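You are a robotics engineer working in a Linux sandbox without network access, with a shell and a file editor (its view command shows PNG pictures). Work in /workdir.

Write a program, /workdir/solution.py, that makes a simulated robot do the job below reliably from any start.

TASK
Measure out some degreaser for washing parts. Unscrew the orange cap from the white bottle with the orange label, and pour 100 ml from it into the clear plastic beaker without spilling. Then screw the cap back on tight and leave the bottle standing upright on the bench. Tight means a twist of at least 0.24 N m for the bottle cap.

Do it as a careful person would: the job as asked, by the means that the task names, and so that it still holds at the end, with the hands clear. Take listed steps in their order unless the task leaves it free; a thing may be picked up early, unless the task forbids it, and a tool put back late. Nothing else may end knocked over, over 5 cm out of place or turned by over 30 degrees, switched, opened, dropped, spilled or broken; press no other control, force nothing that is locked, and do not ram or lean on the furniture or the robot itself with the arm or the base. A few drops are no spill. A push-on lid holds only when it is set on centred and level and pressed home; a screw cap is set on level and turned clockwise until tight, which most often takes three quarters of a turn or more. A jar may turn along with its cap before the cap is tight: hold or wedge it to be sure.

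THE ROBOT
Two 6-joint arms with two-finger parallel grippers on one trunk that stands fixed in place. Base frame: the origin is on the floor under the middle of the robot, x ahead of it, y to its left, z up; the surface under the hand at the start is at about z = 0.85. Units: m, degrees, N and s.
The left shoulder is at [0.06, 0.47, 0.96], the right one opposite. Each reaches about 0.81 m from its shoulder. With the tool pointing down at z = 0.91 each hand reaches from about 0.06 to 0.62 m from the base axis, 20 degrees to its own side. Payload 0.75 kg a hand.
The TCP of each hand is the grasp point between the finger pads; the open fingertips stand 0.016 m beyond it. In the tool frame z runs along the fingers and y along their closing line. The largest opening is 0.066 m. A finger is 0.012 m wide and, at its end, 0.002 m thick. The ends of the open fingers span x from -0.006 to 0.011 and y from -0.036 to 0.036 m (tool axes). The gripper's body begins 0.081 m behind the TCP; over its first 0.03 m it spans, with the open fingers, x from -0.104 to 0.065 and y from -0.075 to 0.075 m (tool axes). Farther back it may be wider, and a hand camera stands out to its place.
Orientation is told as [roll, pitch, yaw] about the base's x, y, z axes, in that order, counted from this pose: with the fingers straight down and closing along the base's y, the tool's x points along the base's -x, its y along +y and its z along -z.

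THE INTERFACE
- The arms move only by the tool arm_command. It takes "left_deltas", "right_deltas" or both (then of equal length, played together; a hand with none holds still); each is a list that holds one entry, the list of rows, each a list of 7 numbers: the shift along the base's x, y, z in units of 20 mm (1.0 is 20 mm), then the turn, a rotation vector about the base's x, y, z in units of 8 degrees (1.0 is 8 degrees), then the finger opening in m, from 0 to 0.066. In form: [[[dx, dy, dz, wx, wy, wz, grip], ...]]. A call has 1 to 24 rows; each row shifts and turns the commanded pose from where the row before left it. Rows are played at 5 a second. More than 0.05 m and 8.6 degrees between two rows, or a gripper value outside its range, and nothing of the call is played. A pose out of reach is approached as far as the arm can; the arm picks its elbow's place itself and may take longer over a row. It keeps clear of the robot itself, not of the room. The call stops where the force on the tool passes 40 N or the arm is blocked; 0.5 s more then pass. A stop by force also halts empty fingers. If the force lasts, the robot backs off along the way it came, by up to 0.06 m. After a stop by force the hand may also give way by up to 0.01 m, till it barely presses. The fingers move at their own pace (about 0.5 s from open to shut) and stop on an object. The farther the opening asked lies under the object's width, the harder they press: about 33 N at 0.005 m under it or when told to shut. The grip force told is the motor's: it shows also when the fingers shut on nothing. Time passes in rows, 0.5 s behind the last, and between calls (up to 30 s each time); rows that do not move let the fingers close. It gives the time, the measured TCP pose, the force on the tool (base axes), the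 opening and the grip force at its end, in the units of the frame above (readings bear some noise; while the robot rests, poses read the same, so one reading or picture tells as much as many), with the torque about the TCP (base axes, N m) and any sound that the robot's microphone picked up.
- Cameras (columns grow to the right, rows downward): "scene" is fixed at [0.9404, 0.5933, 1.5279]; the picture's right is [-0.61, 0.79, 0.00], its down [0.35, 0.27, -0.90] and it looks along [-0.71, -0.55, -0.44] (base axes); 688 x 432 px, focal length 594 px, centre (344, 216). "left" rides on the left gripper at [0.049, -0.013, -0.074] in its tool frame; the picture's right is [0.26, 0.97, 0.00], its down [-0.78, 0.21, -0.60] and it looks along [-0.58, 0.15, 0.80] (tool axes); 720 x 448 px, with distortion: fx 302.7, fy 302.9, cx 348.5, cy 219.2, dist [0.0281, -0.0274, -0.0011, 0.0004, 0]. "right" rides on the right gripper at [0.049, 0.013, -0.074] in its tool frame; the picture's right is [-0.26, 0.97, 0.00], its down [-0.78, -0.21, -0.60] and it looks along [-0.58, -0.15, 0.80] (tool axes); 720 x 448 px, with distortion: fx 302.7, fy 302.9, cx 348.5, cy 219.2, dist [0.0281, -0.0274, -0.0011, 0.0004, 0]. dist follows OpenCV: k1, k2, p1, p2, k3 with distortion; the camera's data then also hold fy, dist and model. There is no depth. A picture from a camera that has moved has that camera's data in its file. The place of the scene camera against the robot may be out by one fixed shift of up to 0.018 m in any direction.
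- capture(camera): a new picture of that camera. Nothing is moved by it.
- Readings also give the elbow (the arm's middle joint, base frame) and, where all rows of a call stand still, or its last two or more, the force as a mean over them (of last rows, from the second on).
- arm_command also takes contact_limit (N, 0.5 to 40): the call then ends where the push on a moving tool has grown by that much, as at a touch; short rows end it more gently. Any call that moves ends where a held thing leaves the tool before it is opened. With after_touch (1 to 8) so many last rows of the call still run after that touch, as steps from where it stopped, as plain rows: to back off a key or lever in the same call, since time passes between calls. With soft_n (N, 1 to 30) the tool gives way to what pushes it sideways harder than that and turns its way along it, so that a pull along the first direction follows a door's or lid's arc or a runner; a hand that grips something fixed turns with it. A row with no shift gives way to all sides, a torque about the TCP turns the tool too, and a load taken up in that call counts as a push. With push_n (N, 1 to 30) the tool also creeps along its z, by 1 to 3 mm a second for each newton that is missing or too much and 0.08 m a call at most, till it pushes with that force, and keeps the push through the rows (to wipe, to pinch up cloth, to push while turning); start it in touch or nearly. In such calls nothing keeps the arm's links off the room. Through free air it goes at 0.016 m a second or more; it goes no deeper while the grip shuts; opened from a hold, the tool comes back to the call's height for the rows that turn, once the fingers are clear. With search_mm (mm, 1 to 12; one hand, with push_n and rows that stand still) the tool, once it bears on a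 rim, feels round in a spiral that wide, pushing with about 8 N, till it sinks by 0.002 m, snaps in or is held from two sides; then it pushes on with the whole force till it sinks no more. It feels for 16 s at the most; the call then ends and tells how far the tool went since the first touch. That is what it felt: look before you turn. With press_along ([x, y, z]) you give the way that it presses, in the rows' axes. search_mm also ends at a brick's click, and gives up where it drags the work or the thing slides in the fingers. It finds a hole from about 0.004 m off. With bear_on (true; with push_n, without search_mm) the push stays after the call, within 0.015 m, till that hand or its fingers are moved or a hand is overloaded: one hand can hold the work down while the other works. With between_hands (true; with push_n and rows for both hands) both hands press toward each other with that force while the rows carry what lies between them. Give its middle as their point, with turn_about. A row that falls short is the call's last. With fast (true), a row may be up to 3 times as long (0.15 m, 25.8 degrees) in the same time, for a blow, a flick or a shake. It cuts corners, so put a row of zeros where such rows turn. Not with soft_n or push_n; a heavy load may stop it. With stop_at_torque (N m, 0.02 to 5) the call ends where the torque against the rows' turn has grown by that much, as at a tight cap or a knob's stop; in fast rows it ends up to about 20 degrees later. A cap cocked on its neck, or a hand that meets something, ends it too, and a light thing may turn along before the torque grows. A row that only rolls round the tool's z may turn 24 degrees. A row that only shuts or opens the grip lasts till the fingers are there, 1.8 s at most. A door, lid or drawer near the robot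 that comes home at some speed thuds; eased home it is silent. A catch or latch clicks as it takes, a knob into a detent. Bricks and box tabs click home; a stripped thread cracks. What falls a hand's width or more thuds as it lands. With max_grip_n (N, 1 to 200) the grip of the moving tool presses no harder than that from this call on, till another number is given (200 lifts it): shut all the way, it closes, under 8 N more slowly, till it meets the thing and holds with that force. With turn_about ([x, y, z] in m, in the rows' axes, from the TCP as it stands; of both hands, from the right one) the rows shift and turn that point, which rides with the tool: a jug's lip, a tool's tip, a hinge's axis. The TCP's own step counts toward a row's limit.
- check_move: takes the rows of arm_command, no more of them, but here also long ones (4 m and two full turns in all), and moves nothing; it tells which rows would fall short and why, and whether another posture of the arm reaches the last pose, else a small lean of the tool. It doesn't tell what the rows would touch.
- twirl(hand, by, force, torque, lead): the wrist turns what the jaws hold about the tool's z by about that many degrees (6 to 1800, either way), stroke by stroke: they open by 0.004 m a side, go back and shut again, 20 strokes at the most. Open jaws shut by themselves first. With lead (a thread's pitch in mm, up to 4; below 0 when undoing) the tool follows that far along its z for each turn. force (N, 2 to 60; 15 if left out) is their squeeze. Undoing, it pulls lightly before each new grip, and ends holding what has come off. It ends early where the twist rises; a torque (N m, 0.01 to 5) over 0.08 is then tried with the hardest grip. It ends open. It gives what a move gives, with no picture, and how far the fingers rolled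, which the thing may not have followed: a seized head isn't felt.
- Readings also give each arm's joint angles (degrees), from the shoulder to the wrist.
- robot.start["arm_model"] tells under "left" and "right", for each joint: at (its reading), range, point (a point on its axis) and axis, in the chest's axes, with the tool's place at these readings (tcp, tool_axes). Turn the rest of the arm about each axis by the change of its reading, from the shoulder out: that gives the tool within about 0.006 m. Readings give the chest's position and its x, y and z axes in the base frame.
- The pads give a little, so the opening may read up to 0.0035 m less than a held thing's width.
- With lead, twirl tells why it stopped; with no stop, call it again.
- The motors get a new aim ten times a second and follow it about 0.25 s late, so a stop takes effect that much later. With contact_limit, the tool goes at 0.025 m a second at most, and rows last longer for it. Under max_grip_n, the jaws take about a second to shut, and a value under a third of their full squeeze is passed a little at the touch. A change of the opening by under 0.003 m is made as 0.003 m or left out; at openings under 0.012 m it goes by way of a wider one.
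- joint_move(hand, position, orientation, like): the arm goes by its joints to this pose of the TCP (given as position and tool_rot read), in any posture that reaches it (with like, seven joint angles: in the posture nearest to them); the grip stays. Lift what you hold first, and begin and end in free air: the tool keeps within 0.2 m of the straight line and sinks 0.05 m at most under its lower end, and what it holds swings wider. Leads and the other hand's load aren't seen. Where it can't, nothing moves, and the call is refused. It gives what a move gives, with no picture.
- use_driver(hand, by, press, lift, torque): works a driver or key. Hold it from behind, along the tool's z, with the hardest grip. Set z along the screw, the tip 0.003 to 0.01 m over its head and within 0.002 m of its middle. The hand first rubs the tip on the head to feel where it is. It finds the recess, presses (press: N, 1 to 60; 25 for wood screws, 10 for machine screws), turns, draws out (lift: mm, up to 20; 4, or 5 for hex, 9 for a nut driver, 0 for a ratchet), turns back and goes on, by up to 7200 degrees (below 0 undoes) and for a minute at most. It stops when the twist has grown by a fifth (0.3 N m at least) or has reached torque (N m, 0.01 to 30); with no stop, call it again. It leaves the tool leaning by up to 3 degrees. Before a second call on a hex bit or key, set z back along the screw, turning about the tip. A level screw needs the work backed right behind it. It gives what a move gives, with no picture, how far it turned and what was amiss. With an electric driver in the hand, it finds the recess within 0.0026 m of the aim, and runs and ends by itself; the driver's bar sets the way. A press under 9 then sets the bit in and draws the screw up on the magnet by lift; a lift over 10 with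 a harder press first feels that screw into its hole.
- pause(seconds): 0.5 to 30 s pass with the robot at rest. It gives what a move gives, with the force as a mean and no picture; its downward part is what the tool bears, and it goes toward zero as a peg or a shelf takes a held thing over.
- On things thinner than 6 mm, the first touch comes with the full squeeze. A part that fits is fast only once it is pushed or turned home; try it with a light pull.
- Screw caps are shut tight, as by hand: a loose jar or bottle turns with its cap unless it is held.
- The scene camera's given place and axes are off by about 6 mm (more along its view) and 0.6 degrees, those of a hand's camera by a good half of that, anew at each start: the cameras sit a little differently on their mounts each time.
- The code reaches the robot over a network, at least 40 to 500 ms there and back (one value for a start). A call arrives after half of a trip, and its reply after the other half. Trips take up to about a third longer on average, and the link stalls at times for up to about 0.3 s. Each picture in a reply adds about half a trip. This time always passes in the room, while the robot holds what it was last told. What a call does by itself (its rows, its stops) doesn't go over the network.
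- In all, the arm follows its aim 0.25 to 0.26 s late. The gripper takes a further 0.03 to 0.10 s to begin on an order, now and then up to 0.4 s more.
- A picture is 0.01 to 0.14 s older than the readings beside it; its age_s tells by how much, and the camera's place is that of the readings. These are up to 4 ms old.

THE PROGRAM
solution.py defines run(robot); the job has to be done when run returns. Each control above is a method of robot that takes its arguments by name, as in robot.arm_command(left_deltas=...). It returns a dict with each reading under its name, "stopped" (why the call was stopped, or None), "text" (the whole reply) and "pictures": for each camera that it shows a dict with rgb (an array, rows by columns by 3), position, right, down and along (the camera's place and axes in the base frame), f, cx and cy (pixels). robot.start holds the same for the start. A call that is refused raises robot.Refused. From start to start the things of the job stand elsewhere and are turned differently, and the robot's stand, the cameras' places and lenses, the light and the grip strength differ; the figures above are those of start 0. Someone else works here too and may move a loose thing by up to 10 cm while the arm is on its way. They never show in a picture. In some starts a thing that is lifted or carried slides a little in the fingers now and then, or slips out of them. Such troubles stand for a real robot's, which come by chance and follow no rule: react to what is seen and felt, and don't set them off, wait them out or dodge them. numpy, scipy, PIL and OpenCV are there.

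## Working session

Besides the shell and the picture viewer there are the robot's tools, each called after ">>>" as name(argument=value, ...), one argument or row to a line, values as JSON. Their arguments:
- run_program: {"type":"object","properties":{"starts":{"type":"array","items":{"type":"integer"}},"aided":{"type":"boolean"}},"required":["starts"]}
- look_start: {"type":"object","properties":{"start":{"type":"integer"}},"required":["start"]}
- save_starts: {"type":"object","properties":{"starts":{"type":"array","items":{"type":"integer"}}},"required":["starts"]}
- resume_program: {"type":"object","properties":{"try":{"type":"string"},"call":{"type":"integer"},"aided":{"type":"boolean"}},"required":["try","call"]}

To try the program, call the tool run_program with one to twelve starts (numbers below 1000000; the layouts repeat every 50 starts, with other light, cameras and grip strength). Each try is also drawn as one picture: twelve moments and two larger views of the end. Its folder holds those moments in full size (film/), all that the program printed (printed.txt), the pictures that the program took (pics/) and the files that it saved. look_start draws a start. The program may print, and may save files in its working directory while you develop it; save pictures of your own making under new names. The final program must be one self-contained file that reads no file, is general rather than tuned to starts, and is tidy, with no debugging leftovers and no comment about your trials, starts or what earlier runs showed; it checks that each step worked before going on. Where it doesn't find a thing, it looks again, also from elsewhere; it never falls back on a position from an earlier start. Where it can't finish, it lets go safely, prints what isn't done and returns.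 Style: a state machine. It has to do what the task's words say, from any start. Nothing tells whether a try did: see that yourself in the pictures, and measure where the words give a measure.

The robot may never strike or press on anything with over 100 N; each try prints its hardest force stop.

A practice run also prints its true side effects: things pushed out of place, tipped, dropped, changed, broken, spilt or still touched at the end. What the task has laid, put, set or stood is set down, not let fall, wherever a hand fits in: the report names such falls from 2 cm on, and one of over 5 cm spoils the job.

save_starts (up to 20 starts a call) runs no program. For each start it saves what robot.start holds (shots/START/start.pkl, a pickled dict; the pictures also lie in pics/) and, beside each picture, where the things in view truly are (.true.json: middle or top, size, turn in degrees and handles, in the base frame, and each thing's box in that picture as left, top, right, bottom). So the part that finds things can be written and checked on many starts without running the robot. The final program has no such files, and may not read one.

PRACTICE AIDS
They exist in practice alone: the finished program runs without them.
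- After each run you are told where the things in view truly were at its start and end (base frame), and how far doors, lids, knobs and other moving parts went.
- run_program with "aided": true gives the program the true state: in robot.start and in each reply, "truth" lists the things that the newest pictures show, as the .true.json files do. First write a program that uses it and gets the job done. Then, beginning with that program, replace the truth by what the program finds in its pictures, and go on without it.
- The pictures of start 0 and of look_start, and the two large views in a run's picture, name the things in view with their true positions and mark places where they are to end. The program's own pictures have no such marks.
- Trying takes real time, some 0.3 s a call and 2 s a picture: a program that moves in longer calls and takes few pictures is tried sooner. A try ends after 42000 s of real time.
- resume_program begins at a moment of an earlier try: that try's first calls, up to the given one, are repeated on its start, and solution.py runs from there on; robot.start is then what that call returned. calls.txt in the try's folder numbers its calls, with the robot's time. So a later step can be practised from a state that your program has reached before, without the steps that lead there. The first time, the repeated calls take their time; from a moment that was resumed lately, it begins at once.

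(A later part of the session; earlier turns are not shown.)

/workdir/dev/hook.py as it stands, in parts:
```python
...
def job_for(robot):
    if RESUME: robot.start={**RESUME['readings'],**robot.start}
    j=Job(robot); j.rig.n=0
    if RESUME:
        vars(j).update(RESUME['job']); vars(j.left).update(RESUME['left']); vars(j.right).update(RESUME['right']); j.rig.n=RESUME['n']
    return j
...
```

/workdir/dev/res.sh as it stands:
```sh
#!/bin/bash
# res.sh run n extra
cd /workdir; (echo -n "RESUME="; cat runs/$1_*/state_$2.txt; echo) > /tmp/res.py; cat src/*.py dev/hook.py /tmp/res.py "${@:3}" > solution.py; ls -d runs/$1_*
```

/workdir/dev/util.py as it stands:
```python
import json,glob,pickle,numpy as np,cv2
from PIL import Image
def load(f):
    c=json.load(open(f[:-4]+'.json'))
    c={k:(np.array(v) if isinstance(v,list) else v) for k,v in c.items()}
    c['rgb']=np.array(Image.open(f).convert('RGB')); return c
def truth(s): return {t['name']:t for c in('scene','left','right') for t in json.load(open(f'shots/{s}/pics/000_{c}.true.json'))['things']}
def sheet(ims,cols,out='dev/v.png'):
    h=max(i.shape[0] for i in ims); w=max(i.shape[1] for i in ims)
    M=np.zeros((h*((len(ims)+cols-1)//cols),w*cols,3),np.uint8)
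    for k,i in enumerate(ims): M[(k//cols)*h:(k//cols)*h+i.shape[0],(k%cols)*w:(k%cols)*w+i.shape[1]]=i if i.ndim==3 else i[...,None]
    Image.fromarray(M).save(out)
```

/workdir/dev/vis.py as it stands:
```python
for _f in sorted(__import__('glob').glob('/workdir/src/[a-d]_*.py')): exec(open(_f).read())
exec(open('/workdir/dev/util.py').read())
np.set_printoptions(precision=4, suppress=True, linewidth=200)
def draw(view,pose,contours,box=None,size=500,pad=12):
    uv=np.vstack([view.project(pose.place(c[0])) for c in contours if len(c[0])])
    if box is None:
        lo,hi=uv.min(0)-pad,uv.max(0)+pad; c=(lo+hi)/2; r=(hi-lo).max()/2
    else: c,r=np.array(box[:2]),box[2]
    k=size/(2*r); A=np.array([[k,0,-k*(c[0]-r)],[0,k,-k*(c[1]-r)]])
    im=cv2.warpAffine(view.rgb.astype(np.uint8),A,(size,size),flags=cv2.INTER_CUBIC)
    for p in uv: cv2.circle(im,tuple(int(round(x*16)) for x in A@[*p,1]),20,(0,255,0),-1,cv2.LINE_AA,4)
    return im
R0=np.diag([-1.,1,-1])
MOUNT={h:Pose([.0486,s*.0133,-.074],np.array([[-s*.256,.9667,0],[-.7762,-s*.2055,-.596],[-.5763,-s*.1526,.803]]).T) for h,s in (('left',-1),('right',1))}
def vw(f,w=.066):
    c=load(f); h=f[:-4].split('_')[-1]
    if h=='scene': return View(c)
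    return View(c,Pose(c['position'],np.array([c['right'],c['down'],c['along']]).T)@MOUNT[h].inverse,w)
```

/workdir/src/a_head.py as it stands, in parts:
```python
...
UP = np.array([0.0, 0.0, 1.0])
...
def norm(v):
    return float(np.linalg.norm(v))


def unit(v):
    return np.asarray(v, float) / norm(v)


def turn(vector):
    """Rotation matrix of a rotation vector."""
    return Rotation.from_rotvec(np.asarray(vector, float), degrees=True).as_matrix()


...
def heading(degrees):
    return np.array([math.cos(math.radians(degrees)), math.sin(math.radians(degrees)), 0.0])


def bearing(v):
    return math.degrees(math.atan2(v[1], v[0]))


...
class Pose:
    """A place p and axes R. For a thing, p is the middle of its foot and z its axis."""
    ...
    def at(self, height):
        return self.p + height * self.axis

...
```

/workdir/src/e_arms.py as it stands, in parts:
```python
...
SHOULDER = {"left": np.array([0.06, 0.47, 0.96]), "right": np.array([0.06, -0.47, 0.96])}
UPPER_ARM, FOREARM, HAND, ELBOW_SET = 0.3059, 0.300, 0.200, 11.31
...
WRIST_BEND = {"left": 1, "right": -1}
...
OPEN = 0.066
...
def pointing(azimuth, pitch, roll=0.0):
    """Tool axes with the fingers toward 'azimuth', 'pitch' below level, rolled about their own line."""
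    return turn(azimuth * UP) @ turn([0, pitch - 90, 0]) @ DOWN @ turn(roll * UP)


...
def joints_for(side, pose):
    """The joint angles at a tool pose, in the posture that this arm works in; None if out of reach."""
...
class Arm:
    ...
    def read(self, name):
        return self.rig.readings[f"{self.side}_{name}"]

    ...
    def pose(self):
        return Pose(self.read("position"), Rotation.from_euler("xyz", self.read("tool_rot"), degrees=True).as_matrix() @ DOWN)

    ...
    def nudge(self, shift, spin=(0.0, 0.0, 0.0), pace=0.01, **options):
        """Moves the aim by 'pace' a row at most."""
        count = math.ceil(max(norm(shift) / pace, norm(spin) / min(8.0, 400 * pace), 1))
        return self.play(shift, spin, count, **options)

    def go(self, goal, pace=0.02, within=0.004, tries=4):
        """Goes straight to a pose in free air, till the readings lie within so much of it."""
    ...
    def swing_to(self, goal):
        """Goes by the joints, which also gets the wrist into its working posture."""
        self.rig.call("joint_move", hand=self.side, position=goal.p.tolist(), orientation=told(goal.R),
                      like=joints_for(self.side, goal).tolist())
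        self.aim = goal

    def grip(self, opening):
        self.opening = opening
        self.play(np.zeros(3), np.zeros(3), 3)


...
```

>>> resume_program(
  try="018_start0",
  call=118,
  aided=true,
)

```text
start 0: the program crashed; ended at 154 s after 3 calls; force stops 1, the hardest at 40 N; side effects: degreaser is still touched; degreaser/cap is still touched; picture: runs/025_start0/film.png
truly, at the start (base frame, m): degreaser bottle middle [0.462, -0.044, 0.944], turned 11.0 degrees; wash beaker middle [0.512, -0.183, 0.895], turned -12.0 degrees; bottle cap middle [0.462, -0.044, 1.033], turned 11.0 degrees; test lead plug middle [0.591, 0.516, 0.855], turned 96.0 degrees; lock ring middle [0.6, -0.38, 0.9], turned -90.0 degrees
truly, at the end (base frame, m): degreaser bottle middle [0.382, 0.197, 0.946], turned 54.0 degrees; wash beaker middle [0.512, -0.183, 0.895], turned -12.0 degrees; bottle cap middle [0.305, 0.449, 1.157], turned -11.0 degrees; wiring harness middle [0.595, 0.189, 0.857], turned 163.0 degrees; yellow-ringed harness brake connector middle [0.607, 0.178, 0.864], turned -121.0 degrees; yellow harness brake connector middle [0.599, 0.139, 0.865], turned -60.0 degrees; blue-ringed harness throttle connector middle [0.609, 0.153, 0.868], turned -80.0 degrees; green harness display connector middle [0.62, 0.151, 0.876], turned -59.0 degrees; harness branch middle [0.629, 0.199, 0.869]; harness branch middle [0.632, 0.194, 0.865]; harness branch middle [0.633, 0.197, 0.858]; harness branch middle [0.639, 0.19, 0.859]; harness cable middle [0.64, 0.168, 0.859]; harness main connector middle [0.644, 0.137, 0.856], turned 56.0 degrees; right barrel adjuster middle [0.728, 0.127, 0.865], turned to 0.0 degrees (shut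 0.0, open 1800.0); right brake lever middle [0.725, 0.08, 0.865], turned -90.0 degrees
truly, parts that move: right barrel adjuster turns from 0 (shut) to 1800 (open) degrees: 0 at the start, 0 to 0 on the way, 0 at the end
[119 t=150.1] left p=[0.3039 0.4488 1.1654] aim-p=[-4.  1.  5.] w=0.0317 q=[5.8, -23.6, 0.0, 93.3, -1.1, 102.0, 95.4]
[120 t=150.1] check_beaker [ 0.496  -0.1597  0.9576] to_room=[ 0.0271 -0.0175  0.    ]
  [121] !! arm_command ['stops so far: 1, the hardest at 40 N', 'stopped in row 12 (right hand): the force on the tool passed its limit at 40 N (the readings are from after the stop); the commanded pose is now the measured one']
Traceback (most recent call last):
  File "solution.py", line 1085, in run
    R.go(Pose([*start.p[:2],over.p[2]],start.R),.01,.008); j.check_hold(open_bottle)
    ~~~~^^^^^^^^^^^^^^^^^^^^^^^^^^^^^^^^^^^^^^^^^^^^^^^^^
  File "solution.py", line 640, in go
    raise Setback(f"the {self.side} arm was stopped on its way")
<run_path>.Setback: the right arm was stopped on its way
```

```bash
cd /workdir && ls runs/025_start0 runs/025_start0/film runs/025_start0/pics | tail -40; tail -3 runs/025_start0/calls.txt
```

```text
runs/025_start0:
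calls.txt
film
film.png
pics
printed.txt
solution.py

runs/025_start0/film:
00_132s.png
01_132s.png
02_139s.png
03_139s.png
04_139s.png
05_146s.png
06_146s.png
07_150s.png
08_150s.png
09_150s.png
10_154s.png
11_154s.png

runs/025_start0/pics:
144_right.json
144_right.png
146_scene.json
146_scene.png
119 150.1 s joint_move
120 150.4 s capture
121 154.1 s arm_command
```

View /workdir/runs/025_start0/film.png

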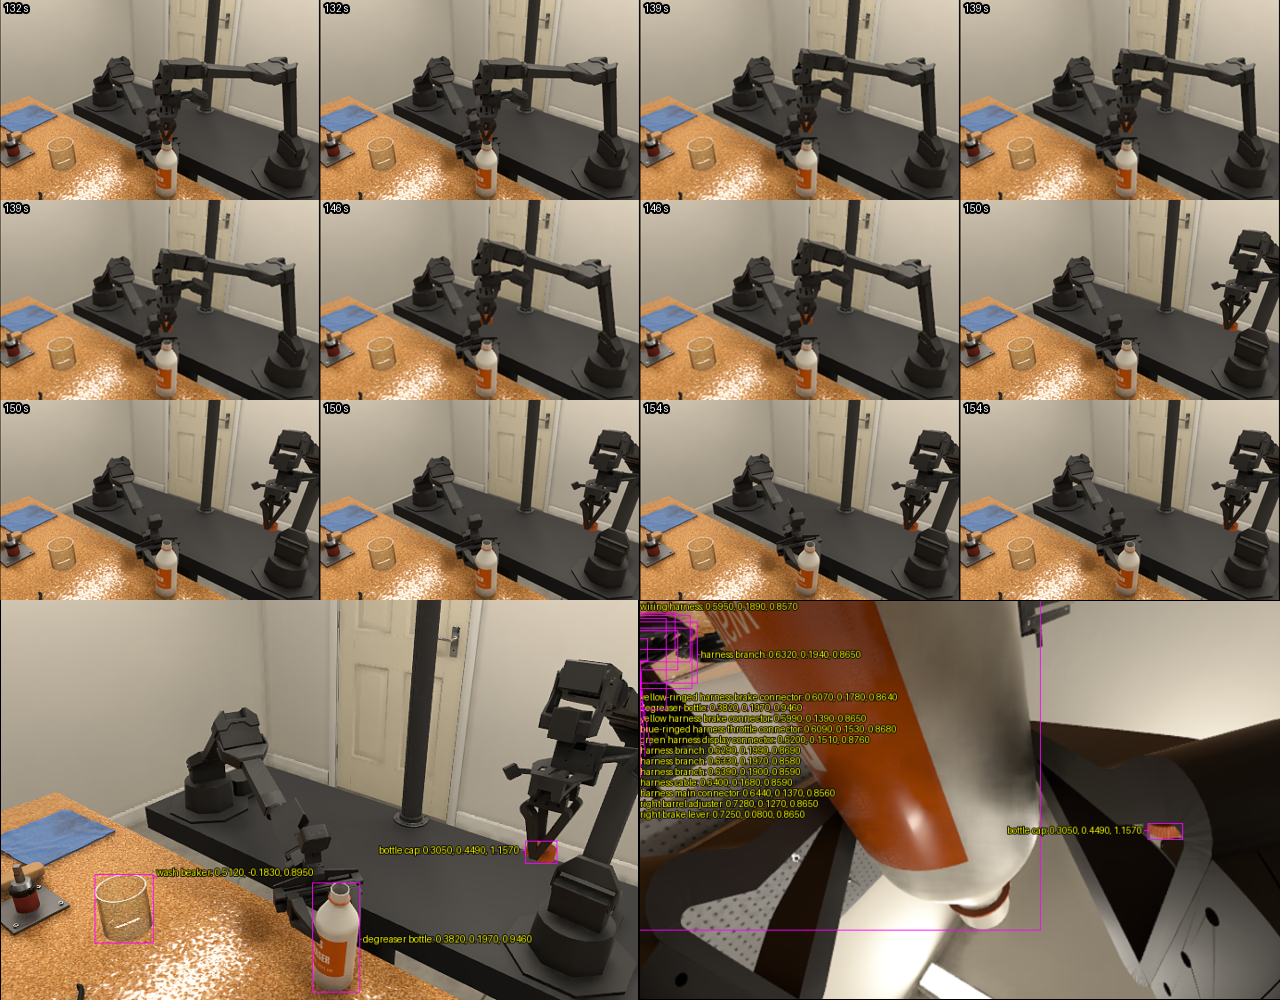

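```bash
cd /workdir
cat > dev/e4.py <<'E'
PARK = Pose([0.30, 0.45, 1.17], pointing(0, 80, -90))
def run(robot):
    j=job_for(robot); L,R=j.left,j.right
    L.swing_to(PARK)
    rad=heading(bearing(R.pose.p-SHOULDER['right'])); tan=np.cross(UP,rad)
    def show(tag):
        F=np.array(R.read('ft_force')); print(tag,f'r={norm((R.pose.p-SHOULDER["right"])[:2]):.3f} z={R.pose.p[2]:.3f} F(rad,tan,z)=',np.round([F@rad,F@tan,F[2]]),round(norm(F)),R.read('joint angles')[1:6])
    show('0')
    for tag,d,n in(('up',UP,4),('in',-rad,3),('up',UP,3),('out',rad,2),('down',-UP,3),('tan',-tan,2),('in+up',UP-rad,3)):
        for k in range(n):
            if not R.nudge(.02*d,pace=.005): return
            show(tag)
E
dev/res.sh 018 118 dev/e4.py
```

```text
runs/018_start0
```

>>> resume_program(
  try="018_start0",
  call=118,
)

```text
start 0: the program ran to its end; ended at 158 s after 6 calls; force stops 1, the hardest at 40 N; side effects: degreaser is still touched; degreaser/cap is still touched; picture: runs/026_start0/film.png
truly, at the start (base frame, m): degreaser bottle middle [0.462, -0.044, 0.944], turned 11.0 degrees; wash beaker middle [0.512, -0.183, 0.895], turned -12.0 degrees; bottle cap middle [0.462, -0.044, 1.033], turned 11.0 degrees; test lead plug middle [0.591, 0.516, 0.855], turned 96.0 degrees; lock ring middle [0.6, -0.38, 0.9], turned -90.0 degrees
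truly, at the end (base frame, m): degreaser bottle middle [0.381, 0.192, 0.945], turned 54.0 degrees; wash beaker middle [0.512, -0.183, 0.895], turned -12.0 degrees; bottle cap middle [0.305, 0.448, 1.157], turned -11.0 degrees; wiring harness middle [0.595, 0.189, 0.857], turned 163.0 degrees; yellow harness brake connector middle [0.599, 0.139, 0.865], turned -60.0 degrees; yellow-ringed harness brake connector middle [0.607, 0.178, 0.864], turned -121.0 degrees; blue-ringed harness throttle connector middle [0.609, 0.153, 0.868], turned -80.0 degrees; green harness display connector middle [0.62, 0.151, 0.876], turned -59.0 degrees; harness branch middle [0.629, 0.199, 0.869]; harness branch middle [0.632, 0.194, 0.865]; harness branch middle [0.633, 0.197, 0.858]; harness branch middle [0.639, 0.19, 0.859]; harness cable middle [0.64, 0.168, 0.859]; harness main connector middle [0.644, 0.137, 0.856], turned 56.0 degrees; right barrel adjuster middle [0.728, 0.127, 0.865], turned to 0.0 degrees (shut 0.0, open 1800.0); right brake lever middle [0.725, 0.08, 0.865], turned -90.0 degrees
truly, parts that move: right barrel adjuster turns from 0 (shut) to 1800 (open) degrees: 0 at the start, 0 to 0 on the way, 0 at the end
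0 r=0.734 z=0.965 F(rad,tan,z)= [ 1. -0.  3.] 3 [53.0, 0.0, 66.1, 18.2, -35.7]
up r=0.734 z=0.965 F(rad,tan,z)= [ 8.  1. -6.] 10 [52.5, 0.0, 66.1, 18.9, -34.0]
up r=0.735 z=0.965 F(rad,tan,z)= [  6.   0. -11.] 13 [51.8, 0.0, 66.1, 20.5, -31.4]
up r=0.736 z=0.966 F(rad,tan,z)= [  2.   0. -17.] 17 [51.2, 0.0, 65.8, 22.0, -28.9]
up r=0.738 z=0.966 F(rad,tan,z)= [ 17.   1. -24.] 30 [51.1, 0.0, 64.8, 23.8, -26.5]
  [124] !! arm_command ['stops so far: 1, the hardest at 40 N', 'stopped in row 2 (right hand): the force on the tool passed its limit at 40 N (the readings are from after the stop); the commanded pose is now the measured one']
```

```bash
cd /workdir && cat > dev/jt.py <<'E'
def jac(robot0,side,q):
    m=robot0[side]; js=m['joints'] if 'joints' in m else m
    return js
def torques(arm):
    q=np.array(arm.read('joint angles')); side=arm.side; mirror=-WRIST_BEND[side]
    S=SHOULDER[side]; R0=turn(mirror*q[0]*UP); y=R0[:,1]
    E=np.array(arm.read('elbow')); W=arm.pose.at(-HAND); fa=unit(W-E)
    a5=unit(np.cross(fa,arm.pose.axis))*np.sign(q[5])
    F=np.array(arm.read('ft_force')); T=np.array(arm.read('ft_torque')); p=arm.pose.p
    tau=np.array([a@(T+np.cross(p-o,F)) for a,o in((UP,S),(y,S),(y,E),(fa,W),(a5,W),(arm.pose.axis,W))])
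    lag=(joints_for(side,arm.aim)-q)[[0,1,3,4,5,6]]
    return f'tau={np.round(tau,1)} lag={np.round(lag,1)} |F|={norm(F):.0f}'
E
cat > dev/e4.py <<'E'
PARK = Pose([0.30, 0.45, 1.17], pointing(0, 80, -90))
def run(robot):
    j=job_for(robot); L,R=j.left,j.right
    L.swing_to(PARK)
    rad=heading(bearing(R.pose.p-SHOULDER['right'])); tan=np.cross(UP,rad)
    def show(tag):
        print(tag,f'r={norm((R.pose.p-SHOULDER["right"])[:2]):.3f} z={R.pose.p[2]:.3f}',torques(R))
    show('0')
    for tag,d,n in(('up',UP,3),('in+up',.7*UP-.7*rad,4),('in',-rad,3),('up',UP,3)):
        for k in range(n):
            if not R.nudge(.02*d,pace=.005): return
            show(tag)
E
dev/res.sh 018 118 dev/jt.py dev/e4.py
```

```text
runs/018_start0
```

>>> resume_program(
  try="018_start0",
  call=118,
)

```text
start 0: the program ran to its end; ended at 157 s after 5 calls; force stops 1, the hardest at 40 N; side effects: degreaser is still touched; degreaser/cap is still touched; picture: runs/027_start0/film.png
truly, at the start (base frame, m): degreaser bottle middle [0.462, -0.044, 0.944], turned 11.0 degrees; wash beaker middle [0.512, -0.183, 0.895], turned -12.0 degrees; bottle cap middle [0.462, -0.044, 1.033], turned 11.0 degrees; test lead plug middle [0.591, 0.516, 0.855], turned 96.0 degrees; lock ring middle [0.6, -0.38, 0.9], turned -90.0 degrees
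truly, at the end (base frame, m): degreaser bottle middle [0.382, 0.19, 0.945], turned 53.0 degrees; wash beaker middle [0.512, -0.183, 0.895], turned -12.0 degrees; bottle cap middle [0.305, 0.448, 1.157], turned -11.0 degrees; wiring harness middle [0.595, 0.189, 0.857], turned 163.0 degrees; yellow harness brake connector middle [0.599, 0.139, 0.865], turned -60.0 degrees; yellow-ringed harness brake connector middle [0.607, 0.178, 0.864], turned -121.0 degrees; blue-ringed harness throttle connector middle [0.609, 0.153, 0.868], turned -80.0 degrees; green harness display connector middle [0.62, 0.151, 0.876], turned -59.0 degrees; harness branch middle [0.629, 0.199, 0.869]; harness branch middle [0.632, 0.194, 0.865]; harness branch middle [0.633, 0.197, 0.858]; harness branch middle [0.639, 0.19, 0.859]; harness cable middle [0.64, 0.168, 0.859]; harness main connector middle [0.644, 0.137, 0.856], turned 56.0 degrees; right barrel adjuster middle [0.728, 0.127, 0.865], turned to 0.0 degrees (shut 0.0, open 1800.0); right brake lever middle [0.725, 0.08, 0.865], turned -90.0 degrees
truly, parts that move: right barrel adjuster turns from 0 (shut) to 1800 (open) degrees: 0 at the start, 0 to 0 on the way, 0 at the end
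0 r=0.734 z=0.965 tau=[-0.1 -2.2 -1.4 -0.1 -0.5  0. ] lag=[-0.1 -0.8  0.1  0.2 -0.3  0. ] |F|=3
up r=0.734 z=0.965 tau=[ 0.5  3.8  1.1 -0.1  0.8 -0. ] lag=[-0.1 -2.4  0.1  0.5  0.1 -0.4] |F|=10
up r=0.735 z=0.965 tau=[ 0.1  7.9  3.9  0.2  1.7 -0.1] lag=[-0.1 -3.7 -0.3  0.1 -0.4 -0.1] |F|=13
up r=0.736 z=0.966 tau=[ 0.  12.1  7.1  0.4  2.8 -0.1] lag=[-0.1 -4.9 -0.7  0.1 -0.6 -0.1] |F|=17
  [123] !! arm_command ['stops so far: 1, the hardest at 40 N', 'stopped in row 3 (right hand): the force on the tool passed its limit at 40 N (the readings are from after the stop); the commanded pose is now the measured one']
```

```bash
cd /workdir && python - <<'E'
import cv2,numpy as np,glob
fs=['runs/025_start0/film/09_150s.png','runs/025_start0/film/11_154s.png',sorted(glob.glob('runs/026_start0/film/*'))[-3],sorted(glob.glob('runs/026_start0/film/*'))[-1]]
ims=[cv2.imread(f) for f in fs]; print([i.shape for i in ims],fs)
h,w=ims[0].shape[:2]
ims=[cv2.resize(i[int(h*.42):,int(w*.3):int(w*.68)],None,fx=2.6*432/h,fy=2.6*432/h,interpolation=cv2.INTER_CUBIC) for i in ims]
cv2.imwrite('dev/v.png',np.hstack(ims[:2]))
E
grep -h "check_hold\|==" runs/018_start0/printed.txt | cut -c1-330 | head -12; grep -n "" runs/018_start0/calls.txt | sed -n '38,60p' | tr '\n' ' '
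```

```text
[(400, 640, 3), (400, 640, 3), (400, 640, 3), (400, 640, 3)] ['runs/025_start0/film/09_150s.png', 'runs/025_start0/film/11_154s.png', 'runs/026_start0/film/09_158s.png', 'runs/026_start0/film/11_158s.png']
== 2 t=1.4 approach
== 12 t=17.4 straddle
== 31 t=39.5 grasp
[37 t=48.3] check_hold held=[1.8611 0.2822 0.3849] ax=[-0.9998  0.0025 -0.0189] right p=[ 0.4427 -0.0259  0.9676] aim-p=[ 0. -2.  2.] w=0.0619 q=[62.2, 34.2, 0.0, 103.1, 47.7, -62.5, -30.7] tle=[0.462, -0.044, 0.944]/0/12 cap=[0.461, -0.045, 1.034]/0/12 ker=[0.512, -0.183, 0.895]/0/-12
== 37 t=48.3 bring
[45 t=60.6] check_hold held=[-0.4708 -0.8362  1.2664] ax=[-0.9997  0.006  -0.023 ] right p=[0.3574 0.201  0.9868] aim-p=[-1.  1. 19.] w=0.0619 q=[68.9, 50.1, 0.0, 66.3, 20.2, -31.9, -18.0] tle=[0.382, 0.188, 0.967]/3/49 cap=[0.384, 0.184, 1.056]/3/49 ker=[0.512, -0.183, 0.895]/0/-12
[56 t=73.1] check_hold held=[-2.2439 -0.6347  7.1008] ax=[-0.9998  0.0169  0.0127] right p=[0.3549 0.202  0.9647] aim-p=[ 2. -1. 10.] w=0.0634 q=[69.2, 52.9, 0.0, 66.2, 18.4, -35.5, -16.9] tle=[0.383, 0.191, 0.944]/0/53 cap=[0.383, 0.191, 1.033]/0/53 ker=[0.512, -0.183, 0.895]/0/-12
== 56 t=73.1 centre
== 60 t=79.1 unscrew
== 90 t=118.9 end
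== 92 t=120.2 turned
== 98 t=126.5 lift0.012
38:38 49.2 s capture 39:39 51.2 s arm_command 40:40 52.5 s arm_command 41:41 53.7 s arm_command 42:42 58.0 s arm_command 43:43 59.2 s arm_command 44:44 60.6 s pause 45:45 61.0 s capture 46:46 62.2 s arm_command 47:47 63.3 s arm_command 48:48 64.3 s arm_command 49:49 65.3 s arm_command 50:50 66.4 s arm_command 51:51 67.4 s arm_command 52:52 68.4 s arm_command 53:53 70.1 s arm_command 54:54 71.8 s arm_command 55:55 73.1 s pause 56:56 73.5 s capture 57:57 75.6 s arm_command 58:58 76.9 s pause 59:59 77.2 s capture 60:60 79.1 s arm_command 
```

View /workdir/dev/v.png

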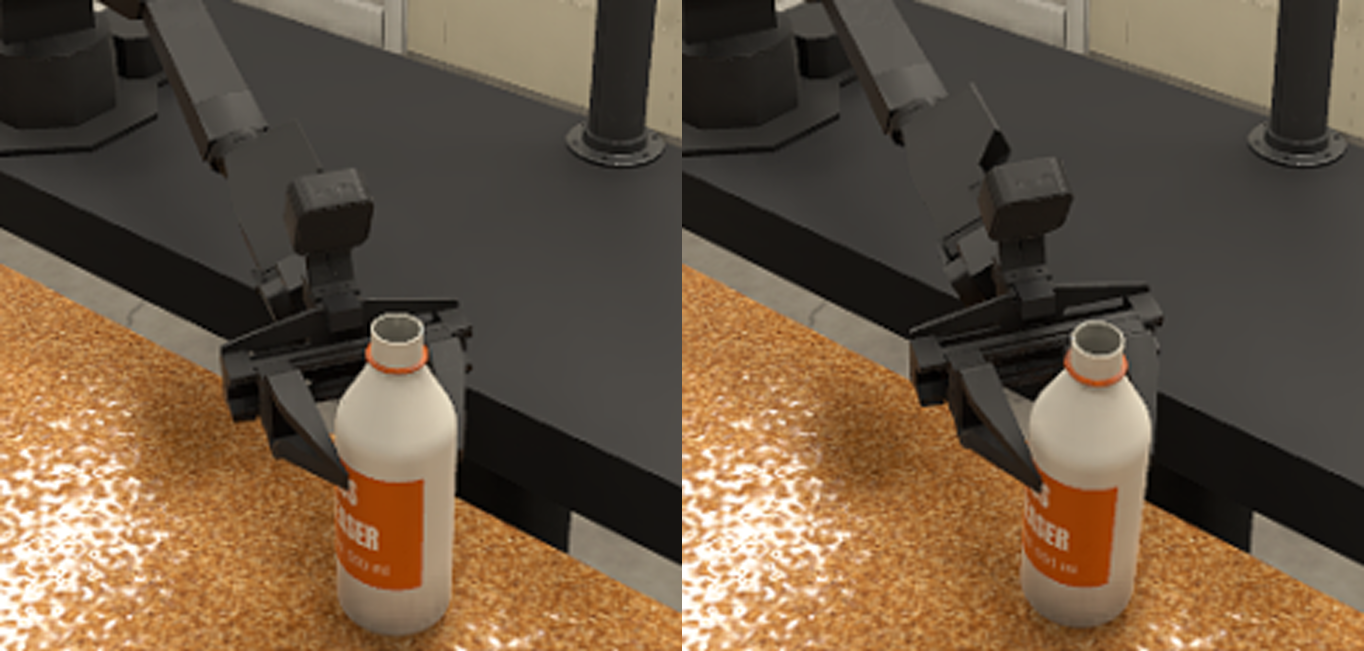

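```bash
cd /workdir && cat > dev/e4.py <<'E'
PARK = Pose([0.30, 0.45, 1.17], pointing(0, 80, -90))
def run(robot):
    j=job_for(robot); L,R=j.left,j.right
    L.swing_to(PARK)
    rad=heading(bearing(R.pose.p-SHOULDER['right'])); tan=np.cross(UP,rad)
    def show(tag):
        print(tag,f'r={norm((R.pose.p-SHOULDER["right"])[:2]):.3f} z={R.pose.p[2]:.3f}',torques(R),R.read('ft_torque'))
    def seq(*S):
      for tag,d,n in S:
        for k in range(n):
            if not R.nudge(.02*d,pace=.005): return
            show(tag)
    show('0'); R.grip(OPEN); p=R.pose
    seq(('open up',UP,3),('open down',-UP,3)); R.go(p,.005,.002); R.grip(0.0); show('shut')
    seq(('up',UP,1),('in',-rad+.3*UP,4),('up',UP,4))
E
dev/res.sh 018 118 dev/jt.py dev/e4.py
```

```text
runs/018_start0
```

>>> resume_program(
  try="018_start0",
  call=118,
)

```text
start 0: the program ran to its end; ended at 180 s after 19 calls; force stops 0; side effects: degreaser is still touched; degreaser/cap is still touched; picture: runs/028_start0/film.png
truly, at the start (base frame, m): degreaser bottle middle [0.462, -0.044, 0.944], turned 11.0 degrees; wash beaker middle [0.512, -0.183, 0.895], turned -12.0 degrees; bottle cap middle [0.462, -0.044, 1.033], turned 11.0 degrees; test lead plug middle [0.591, 0.516, 0.855], turned 96.0 degrees; lock ring middle [0.6, -0.38, 0.9], turned -90.0 degrees
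truly, at the end (base frame, m): degreaser bottle middle [0.352, 0.119, 1.019], turned 53.0 degrees; wash beaker middle [0.512, -0.183, 0.895], turned -12.0 degrees; bottle cap middle [0.304, 0.449, 1.158], turned -11.0 degrees; yellow harness brake connector middle [0.599, 0.139, 0.865], turned -60.0 degrees; blue-ringed harness throttle connector middle [0.609, 0.153, 0.868], turned -80.0 degrees; yellow-ringed harness brake connector middle [0.607, 0.178, 0.864], turned -121.0 degrees; green harness display connector middle [0.62, 0.151, 0.876], turned -59.0 degrees; harness branch middle [0.629, 0.199, 0.869]; harness branch middle [0.632, 0.194, 0.865]; harness branch middle [0.633, 0.197, 0.858]; harness cable middle [0.64, 0.168, 0.859]; harness branch middle [0.639, 0.19, 0.859]; harness main connector middle [0.644, 0.137, 0.856], turned 56.0 degrees; right brake handle middle [0.663, 0.055, 0.862], turned to -0.0 degrees (shut 0.0, open 22.0); right brake lever middle [0.725, 0.08, 0.865], turned -90.0 degrees; right brake plug middle [0.718, 0.084, 0.854], turned -17.0 degrees
truly, parts that move: right barrel adjuster turns from 0 (shut) to 1800 (open) degrees: 0 at the start, 0 to 0 on the way, 0 at the end; left brake handle turns from 0 (shut) to 22 (open) degrees: -0 at the start, -0 to -0 on the way, -0 at the end; right brake handle turns from 0 (shut) to 22 (open) degrees: -0 at the start, -0 to -0 on the way, -0 at the end
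0 r=0.734 z=0.965 tau=[-0.1 -2.2 -1.4 -0.1 -0.5  0. ] lag=[-0.1 -0.8  0.1  0.2 -0.3  0. ] |F|=3 [-0.07, 0.06, -0.01]
open up r=0.734 z=0.958 tau=[ 0.8  5.5  2.  -0.1  1.4 -0.1] lag=[-0.1 -2.9  0.1  0.2  0.1 -0.1] |F|=13 [0.32, -0.27, -0.09]
open up r=0.735 z=0.969 tau=[ 0.3  6.9  3.9  0.2  1.6 -0. ] lag=[-0.1 -3.4 -0.3 -0.  -0.1  0.1] |F|=10 [0.31, -0.21, -0.07]
open up r=0.736 z=0.986 tau=[ 0.2  6.6  4.6  0.3  1.4 -0. ] lag=[ 0.  -3.6 -0.5 -0.  -0.2  0. ] |F|=10 [0.34, -0.24, -0.09]
open down r=0.736 z=0.994 tau=[ 0.3  0.5 -0.6 -0.   0.6  0. ] lag=[ 0.  -1.7  0.3 -0.3 -0.7  0.5] |F|=8 [-0.39, 0.29, 0.07]
open down r=0.735 z=0.991 tau=[ 0.7 -4.2 -3.4 -0.3 -0.6  0.1] lag=[ 0.  -0.4  0.5 -0.  -0.5  0.2] |F|=9 [-0.34, 0.32, 0.09]
open down r=0.735 z=0.973 tau=[ 0.9 -3.2 -2.8 -0.3 -0.2  0.1] lag=[-0.1 -0.3  0.3 -0.  -0.5  0.2] |F|=9 [-0.38, 0.3, 0.08]
shut r=0.734 z=0.964 tau=[ 0.7 -5.4 -3.2 -0.2 -0.9  0.1] lag=[-0.  -0.4  0.4  0.5 -0.3 -0.4] |F|=8 [-0.43, 0.38, 0.04]
up r=0.734 z=0.965 tau=[ 0.4  2.7 -1.  -0.2  0.7  0.1] lag=[-0.1 -2.2  0.4  0.4  0.5 -0.6] |F|=19 [0.54, -0.25, 0.02]
in r=0.715 z=0.965 tau=[ 0.4  4.9 -0.7 -0.1  2.   0.1] lag=[-0.1 -2.6  0.8 -0.7 -0.4  0.3] |F|=26 [-0.22, 0.29, 0.02]
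in r=0.695 z=0.965 tau=[ 0.1  5.8 -0.3  0.   2.2  0.2] lag=[ 0.  -3.   0.5 -0.5 -0.6  0.2] |F|=26 [-0.14, 0.3, 0.03]
in r=0.676 z=0.965 tau=[ 0.3  7.5  0.6 -0.   2.8  0.1] lag=[ 0.  -3.5  0.5 -0.7 -0.8  0.4] |F|=26 [-0.32, 0.32, 0.03]
in r=0.656 z=0.966 tau=[ 0.4  8.8  1.3 -0.   3.2  0. ] lag=[ 0.1 -3.8  0.4 -0.6 -0.9  0.5] |F|=26 [-0.41, 0.31, 0.08]
up r=0.654 z=0.986 tau=[-0.2  8.9  4.   0.3  2.4 -0. ] lag=[ 0.1 -3.5 -0.4 -0.3 -0.2  0.1] |F|=17 [0.37, -0.25, -0.05]
up r=0.654 z=1.002 tau=[-0.   9.1  6.5  0.4  2.4 -0. ] lag=[ 0.1 -3.6 -0.9 -0.4 -0.2  0.1] |F|=15 [0.36, -0.28, -0.09]
up r=0.655 z=1.022 tau=[-0.2  9.3  6.2  0.5  2.4 -0. ] lag=[-0.  -3.5 -1.  -0.4 -0.2  0.1] |F|=15 [0.35, -0.26, -0.05]
up r=0.657 z=1.040 tau=[-0.1  9.4  6.6  0.5  2.4 -0. ] lag=[-0.  -3.7 -1.  -0.4 -0.2  0.2] |F|=15 [0.35, -0.23, -0.07]
```

```bash
cd /workdir
cat > dev/e4.py <<'E'
PARK = Pose([0.30, 0.45, 1.17], pointing(0, 80, -90))
def run(robot):
    j=job_for(robot); L,R=j.left,j.right
    L.swing_to(PARK)
    rad=heading(bearing(R.pose.p-SHOULDER['right'])); tan=np.cross(UP,rad)
    def show(tag):
        print(tag,f'r={norm((R.pose.p-SHOULDER["right"])[:2]):.3f} z={R.pose.p[2]:.3f} gap={1000*(R.aim.p-R.pose.p)[2]:.0f}',torques(R))
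    R.nudge(.04*UP); show('up')
    for k in range(3):
        R.nudge(-.015*rad,pace=.005); show('in'); 
        for m in range(3):
            if (R.aim.p-R.pose.p)[2]>.068: break
            R.nudge(.012*UP,pace=.006); show(' up')
        if R.pose.p[2]>.985: break
        R.nudge(-.02*UP)
E
dev/res.sh 018 118 dev/jt.py dev/e4.py; cat > dev/t.py <<'E'
exec(open('dev/vis.py').read())
for s in range(30):
    T=truth(s); b=T['degreaser bottle']['centre']; k=T['wash beaker']['centre']
    print(s,b[:2],k[:2],f'R={norm([b[0]-.06,b[1]+.47]):.3f} L={norm([b[0]-.06,b[1]-.47]):.3f}',end='\n' if s%2 else '  |  ')
E
python dev/t.py
```

```text
runs/018_start0
0 [0.462, -0.044] [0.512, -0.183] R=0.586 L=0.653  |  1 [0.439, 0.112] [0.409, -0.107] R=0.695 L=0.521
2 [0.408, 0.056] [0.473, -0.075] R=0.631 L=0.541  |  3 [0.497, 0.041] [0.523, -0.265] R=0.672 L=0.612
4 [0.351, 0.096] [0.319, -0.14] R=0.636 L=0.474  |  5 [0.38, 0.169] [0.361, 0.015] R=0.715 L=0.439
6 [0.463, 0.0] [0.361, -0.236] R=0.619 L=0.619  |  7 [0.476, 0.086] [0.541, -0.056] R=0.694 L=0.566
8 [0.487, -0.032] [0.399, -0.227] R=0.612 L=0.659  |  9 [0.425, 0.138] [0.539, -0.21] R=0.709 L=0.493
10 [0.469, 0.051] [0.487, -0.203] R=0.662 L=0.586  |  11 [0.469, 0.12] [0.463, -0.146] R=0.718 L=0.538
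12 [0.367, 0.067] [0.457, -0.153] R=0.619 L=0.507  |  13 [0.549, 0.072] [0.447, -0.133] R=0.730 L=0.630
14 [0.461, 0.126] [0.499, -0.142] R=0.718 L=0.528  |  15 [0.458, 0.063] [0.537, -0.127] R=0.665 L=0.569
16 [0.405, 0.064] [0.334, -0.157] R=0.636 L=0.533  |  17 [0.396, 0.041] [0.408, -0.119] R=0.612 L=0.545
18 [0.398, -0.019] [0.367, -0.28] R=0.564 L=0.594  |  19 [0.384, 0.208] [0.347, -0.159] R=0.751 L=0.417
20 [0.495, 0.096] [0.424, -0.251] R=0.714 L=0.574  |  21 [0.39, 0.014] [0.501, -0.259] R=0.586 L=0.563
22 [0.526, 0.085] [0.496, -0.203] R=0.725 L=0.604  |  23 [0.416, 0.073] [0.435, -0.185] R=0.649 L=0.533
24 [0.415, 0.135] [0.341, -0.096] R=0.701 L=0.488  |  25 [0.456, 0.132] [0.457, -0.162] R=0.721 L=0.521
26 [0.442, 0.093] [0.577, -0.163] R=0.680 L=0.537  |  27 [0.441, 0.167] [0.452, -0.043] R=0.742 L=0.487
28 [0.495, 0.157] [0.419, -0.214] R=0.763 L=0.536  |  29 [0.436, 0.18] [0.441, -0.032] R=0.751 L=0.475
```

>>> resume_program(
  try="018_start0",
  call=118,
)

```text
start 0: the program ran to its end; ended at 157 s after 6 calls; force stops 0; side effects: degreaser is still touched; degreaser/cap is still touched; picture: runs/029_start0/film.png
truly, at the start (base frame, m): degreaser bottle middle [0.462, -0.044, 0.944], turned 11.0 degrees; wash beaker middle [0.512, -0.183, 0.895], turned -12.0 degrees; bottle cap middle [0.462, -0.044, 1.033], turned 11.0 degrees; test lead plug middle [0.591, 0.516, 0.855], turned 96.0 degrees; lock ring middle [0.6, -0.38, 0.9], turned -90.0 degrees
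truly, at the end (base frame, m): degreaser bottle middle [0.377, 0.179, 0.971], turned 54.0 degrees; wash beaker middle [0.512, -0.183, 0.895], turned -12.0 degrees; bottle cap middle [0.305, 0.449, 1.157], turned -11.0 degrees; wiring harness middle [0.595, 0.189, 0.857], turned 163.0 degrees; yellow harness brake connector middle [0.599, 0.139, 0.865], turned -60.0 degrees; yellow-ringed harness brake connector middle [0.607, 0.178, 0.864], turned -121.0 degrees; blue-ringed harness throttle connector middle [0.609, 0.153, 0.868], turned -80.0 degrees; green harness display connector middle [0.62, 0.151, 0.876], turned -59.0 degrees; harness branch middle [0.629, 0.199, 0.869]; harness branch middle [0.632, 0.194, 0.865]; harness branch middle [0.633, 0.197, 0.858]; harness branch middle [0.639, 0.19, 0.859]; harness cable middle [0.64, 0.168, 0.859]; harness main connector middle [0.644, 0.137, 0.856], turned 56.0 degrees; right barrel adjuster middle [0.728, 0.127, 0.865], turned to 0.0 degrees (shut 0.0, open 1800.0); right brake lever middle [0.725, 0.08, 0.865], turned -90.0 degrees
truly, parts that move: right barrel adjuster turns from 0 (shut) to 1800 (open) degrees: 0 at the start, 0 to 0 on the way, 0 at the end
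up r=0.735 z=0.965 gap=50 tau=[ 0.1  8.6  3.3  0.1  2.1 -0. ] lag=[-0.1 -3.7 -0.3  0.4 -0.3 -0.3] |F|=19
in r=0.722 z=0.965 gap=50 tau=[ 0.9  9.3  1.7 -0.   3.2  0.1] lag=[ 0.  -4.   0.4  0.  -1.2  0. ] |F|=32
 up r=0.721 z=0.971 gap=56 tau=[-0.  10.1  4.8  0.3  2.4 -0. ] lag=[ 0.  -4.2 -0.1  0.1 -0.7 -0.1] |F|=17
 up r=0.721 z=0.979 gap=60 tau=[-0.2  9.8  6.4  0.4  2.2 -0. ] lag=[ 0.  -4.3 -0.6  0.  -0.6 -0.2] |F|=14
 up r=0.721 z=0.992 gap=59 tau=[-0.4  9.3  6.2  0.4  2.1 -0. ] lag=[ 0.  -4.1 -0.8  0.3 -0.6 -0.4] |F|=14
```

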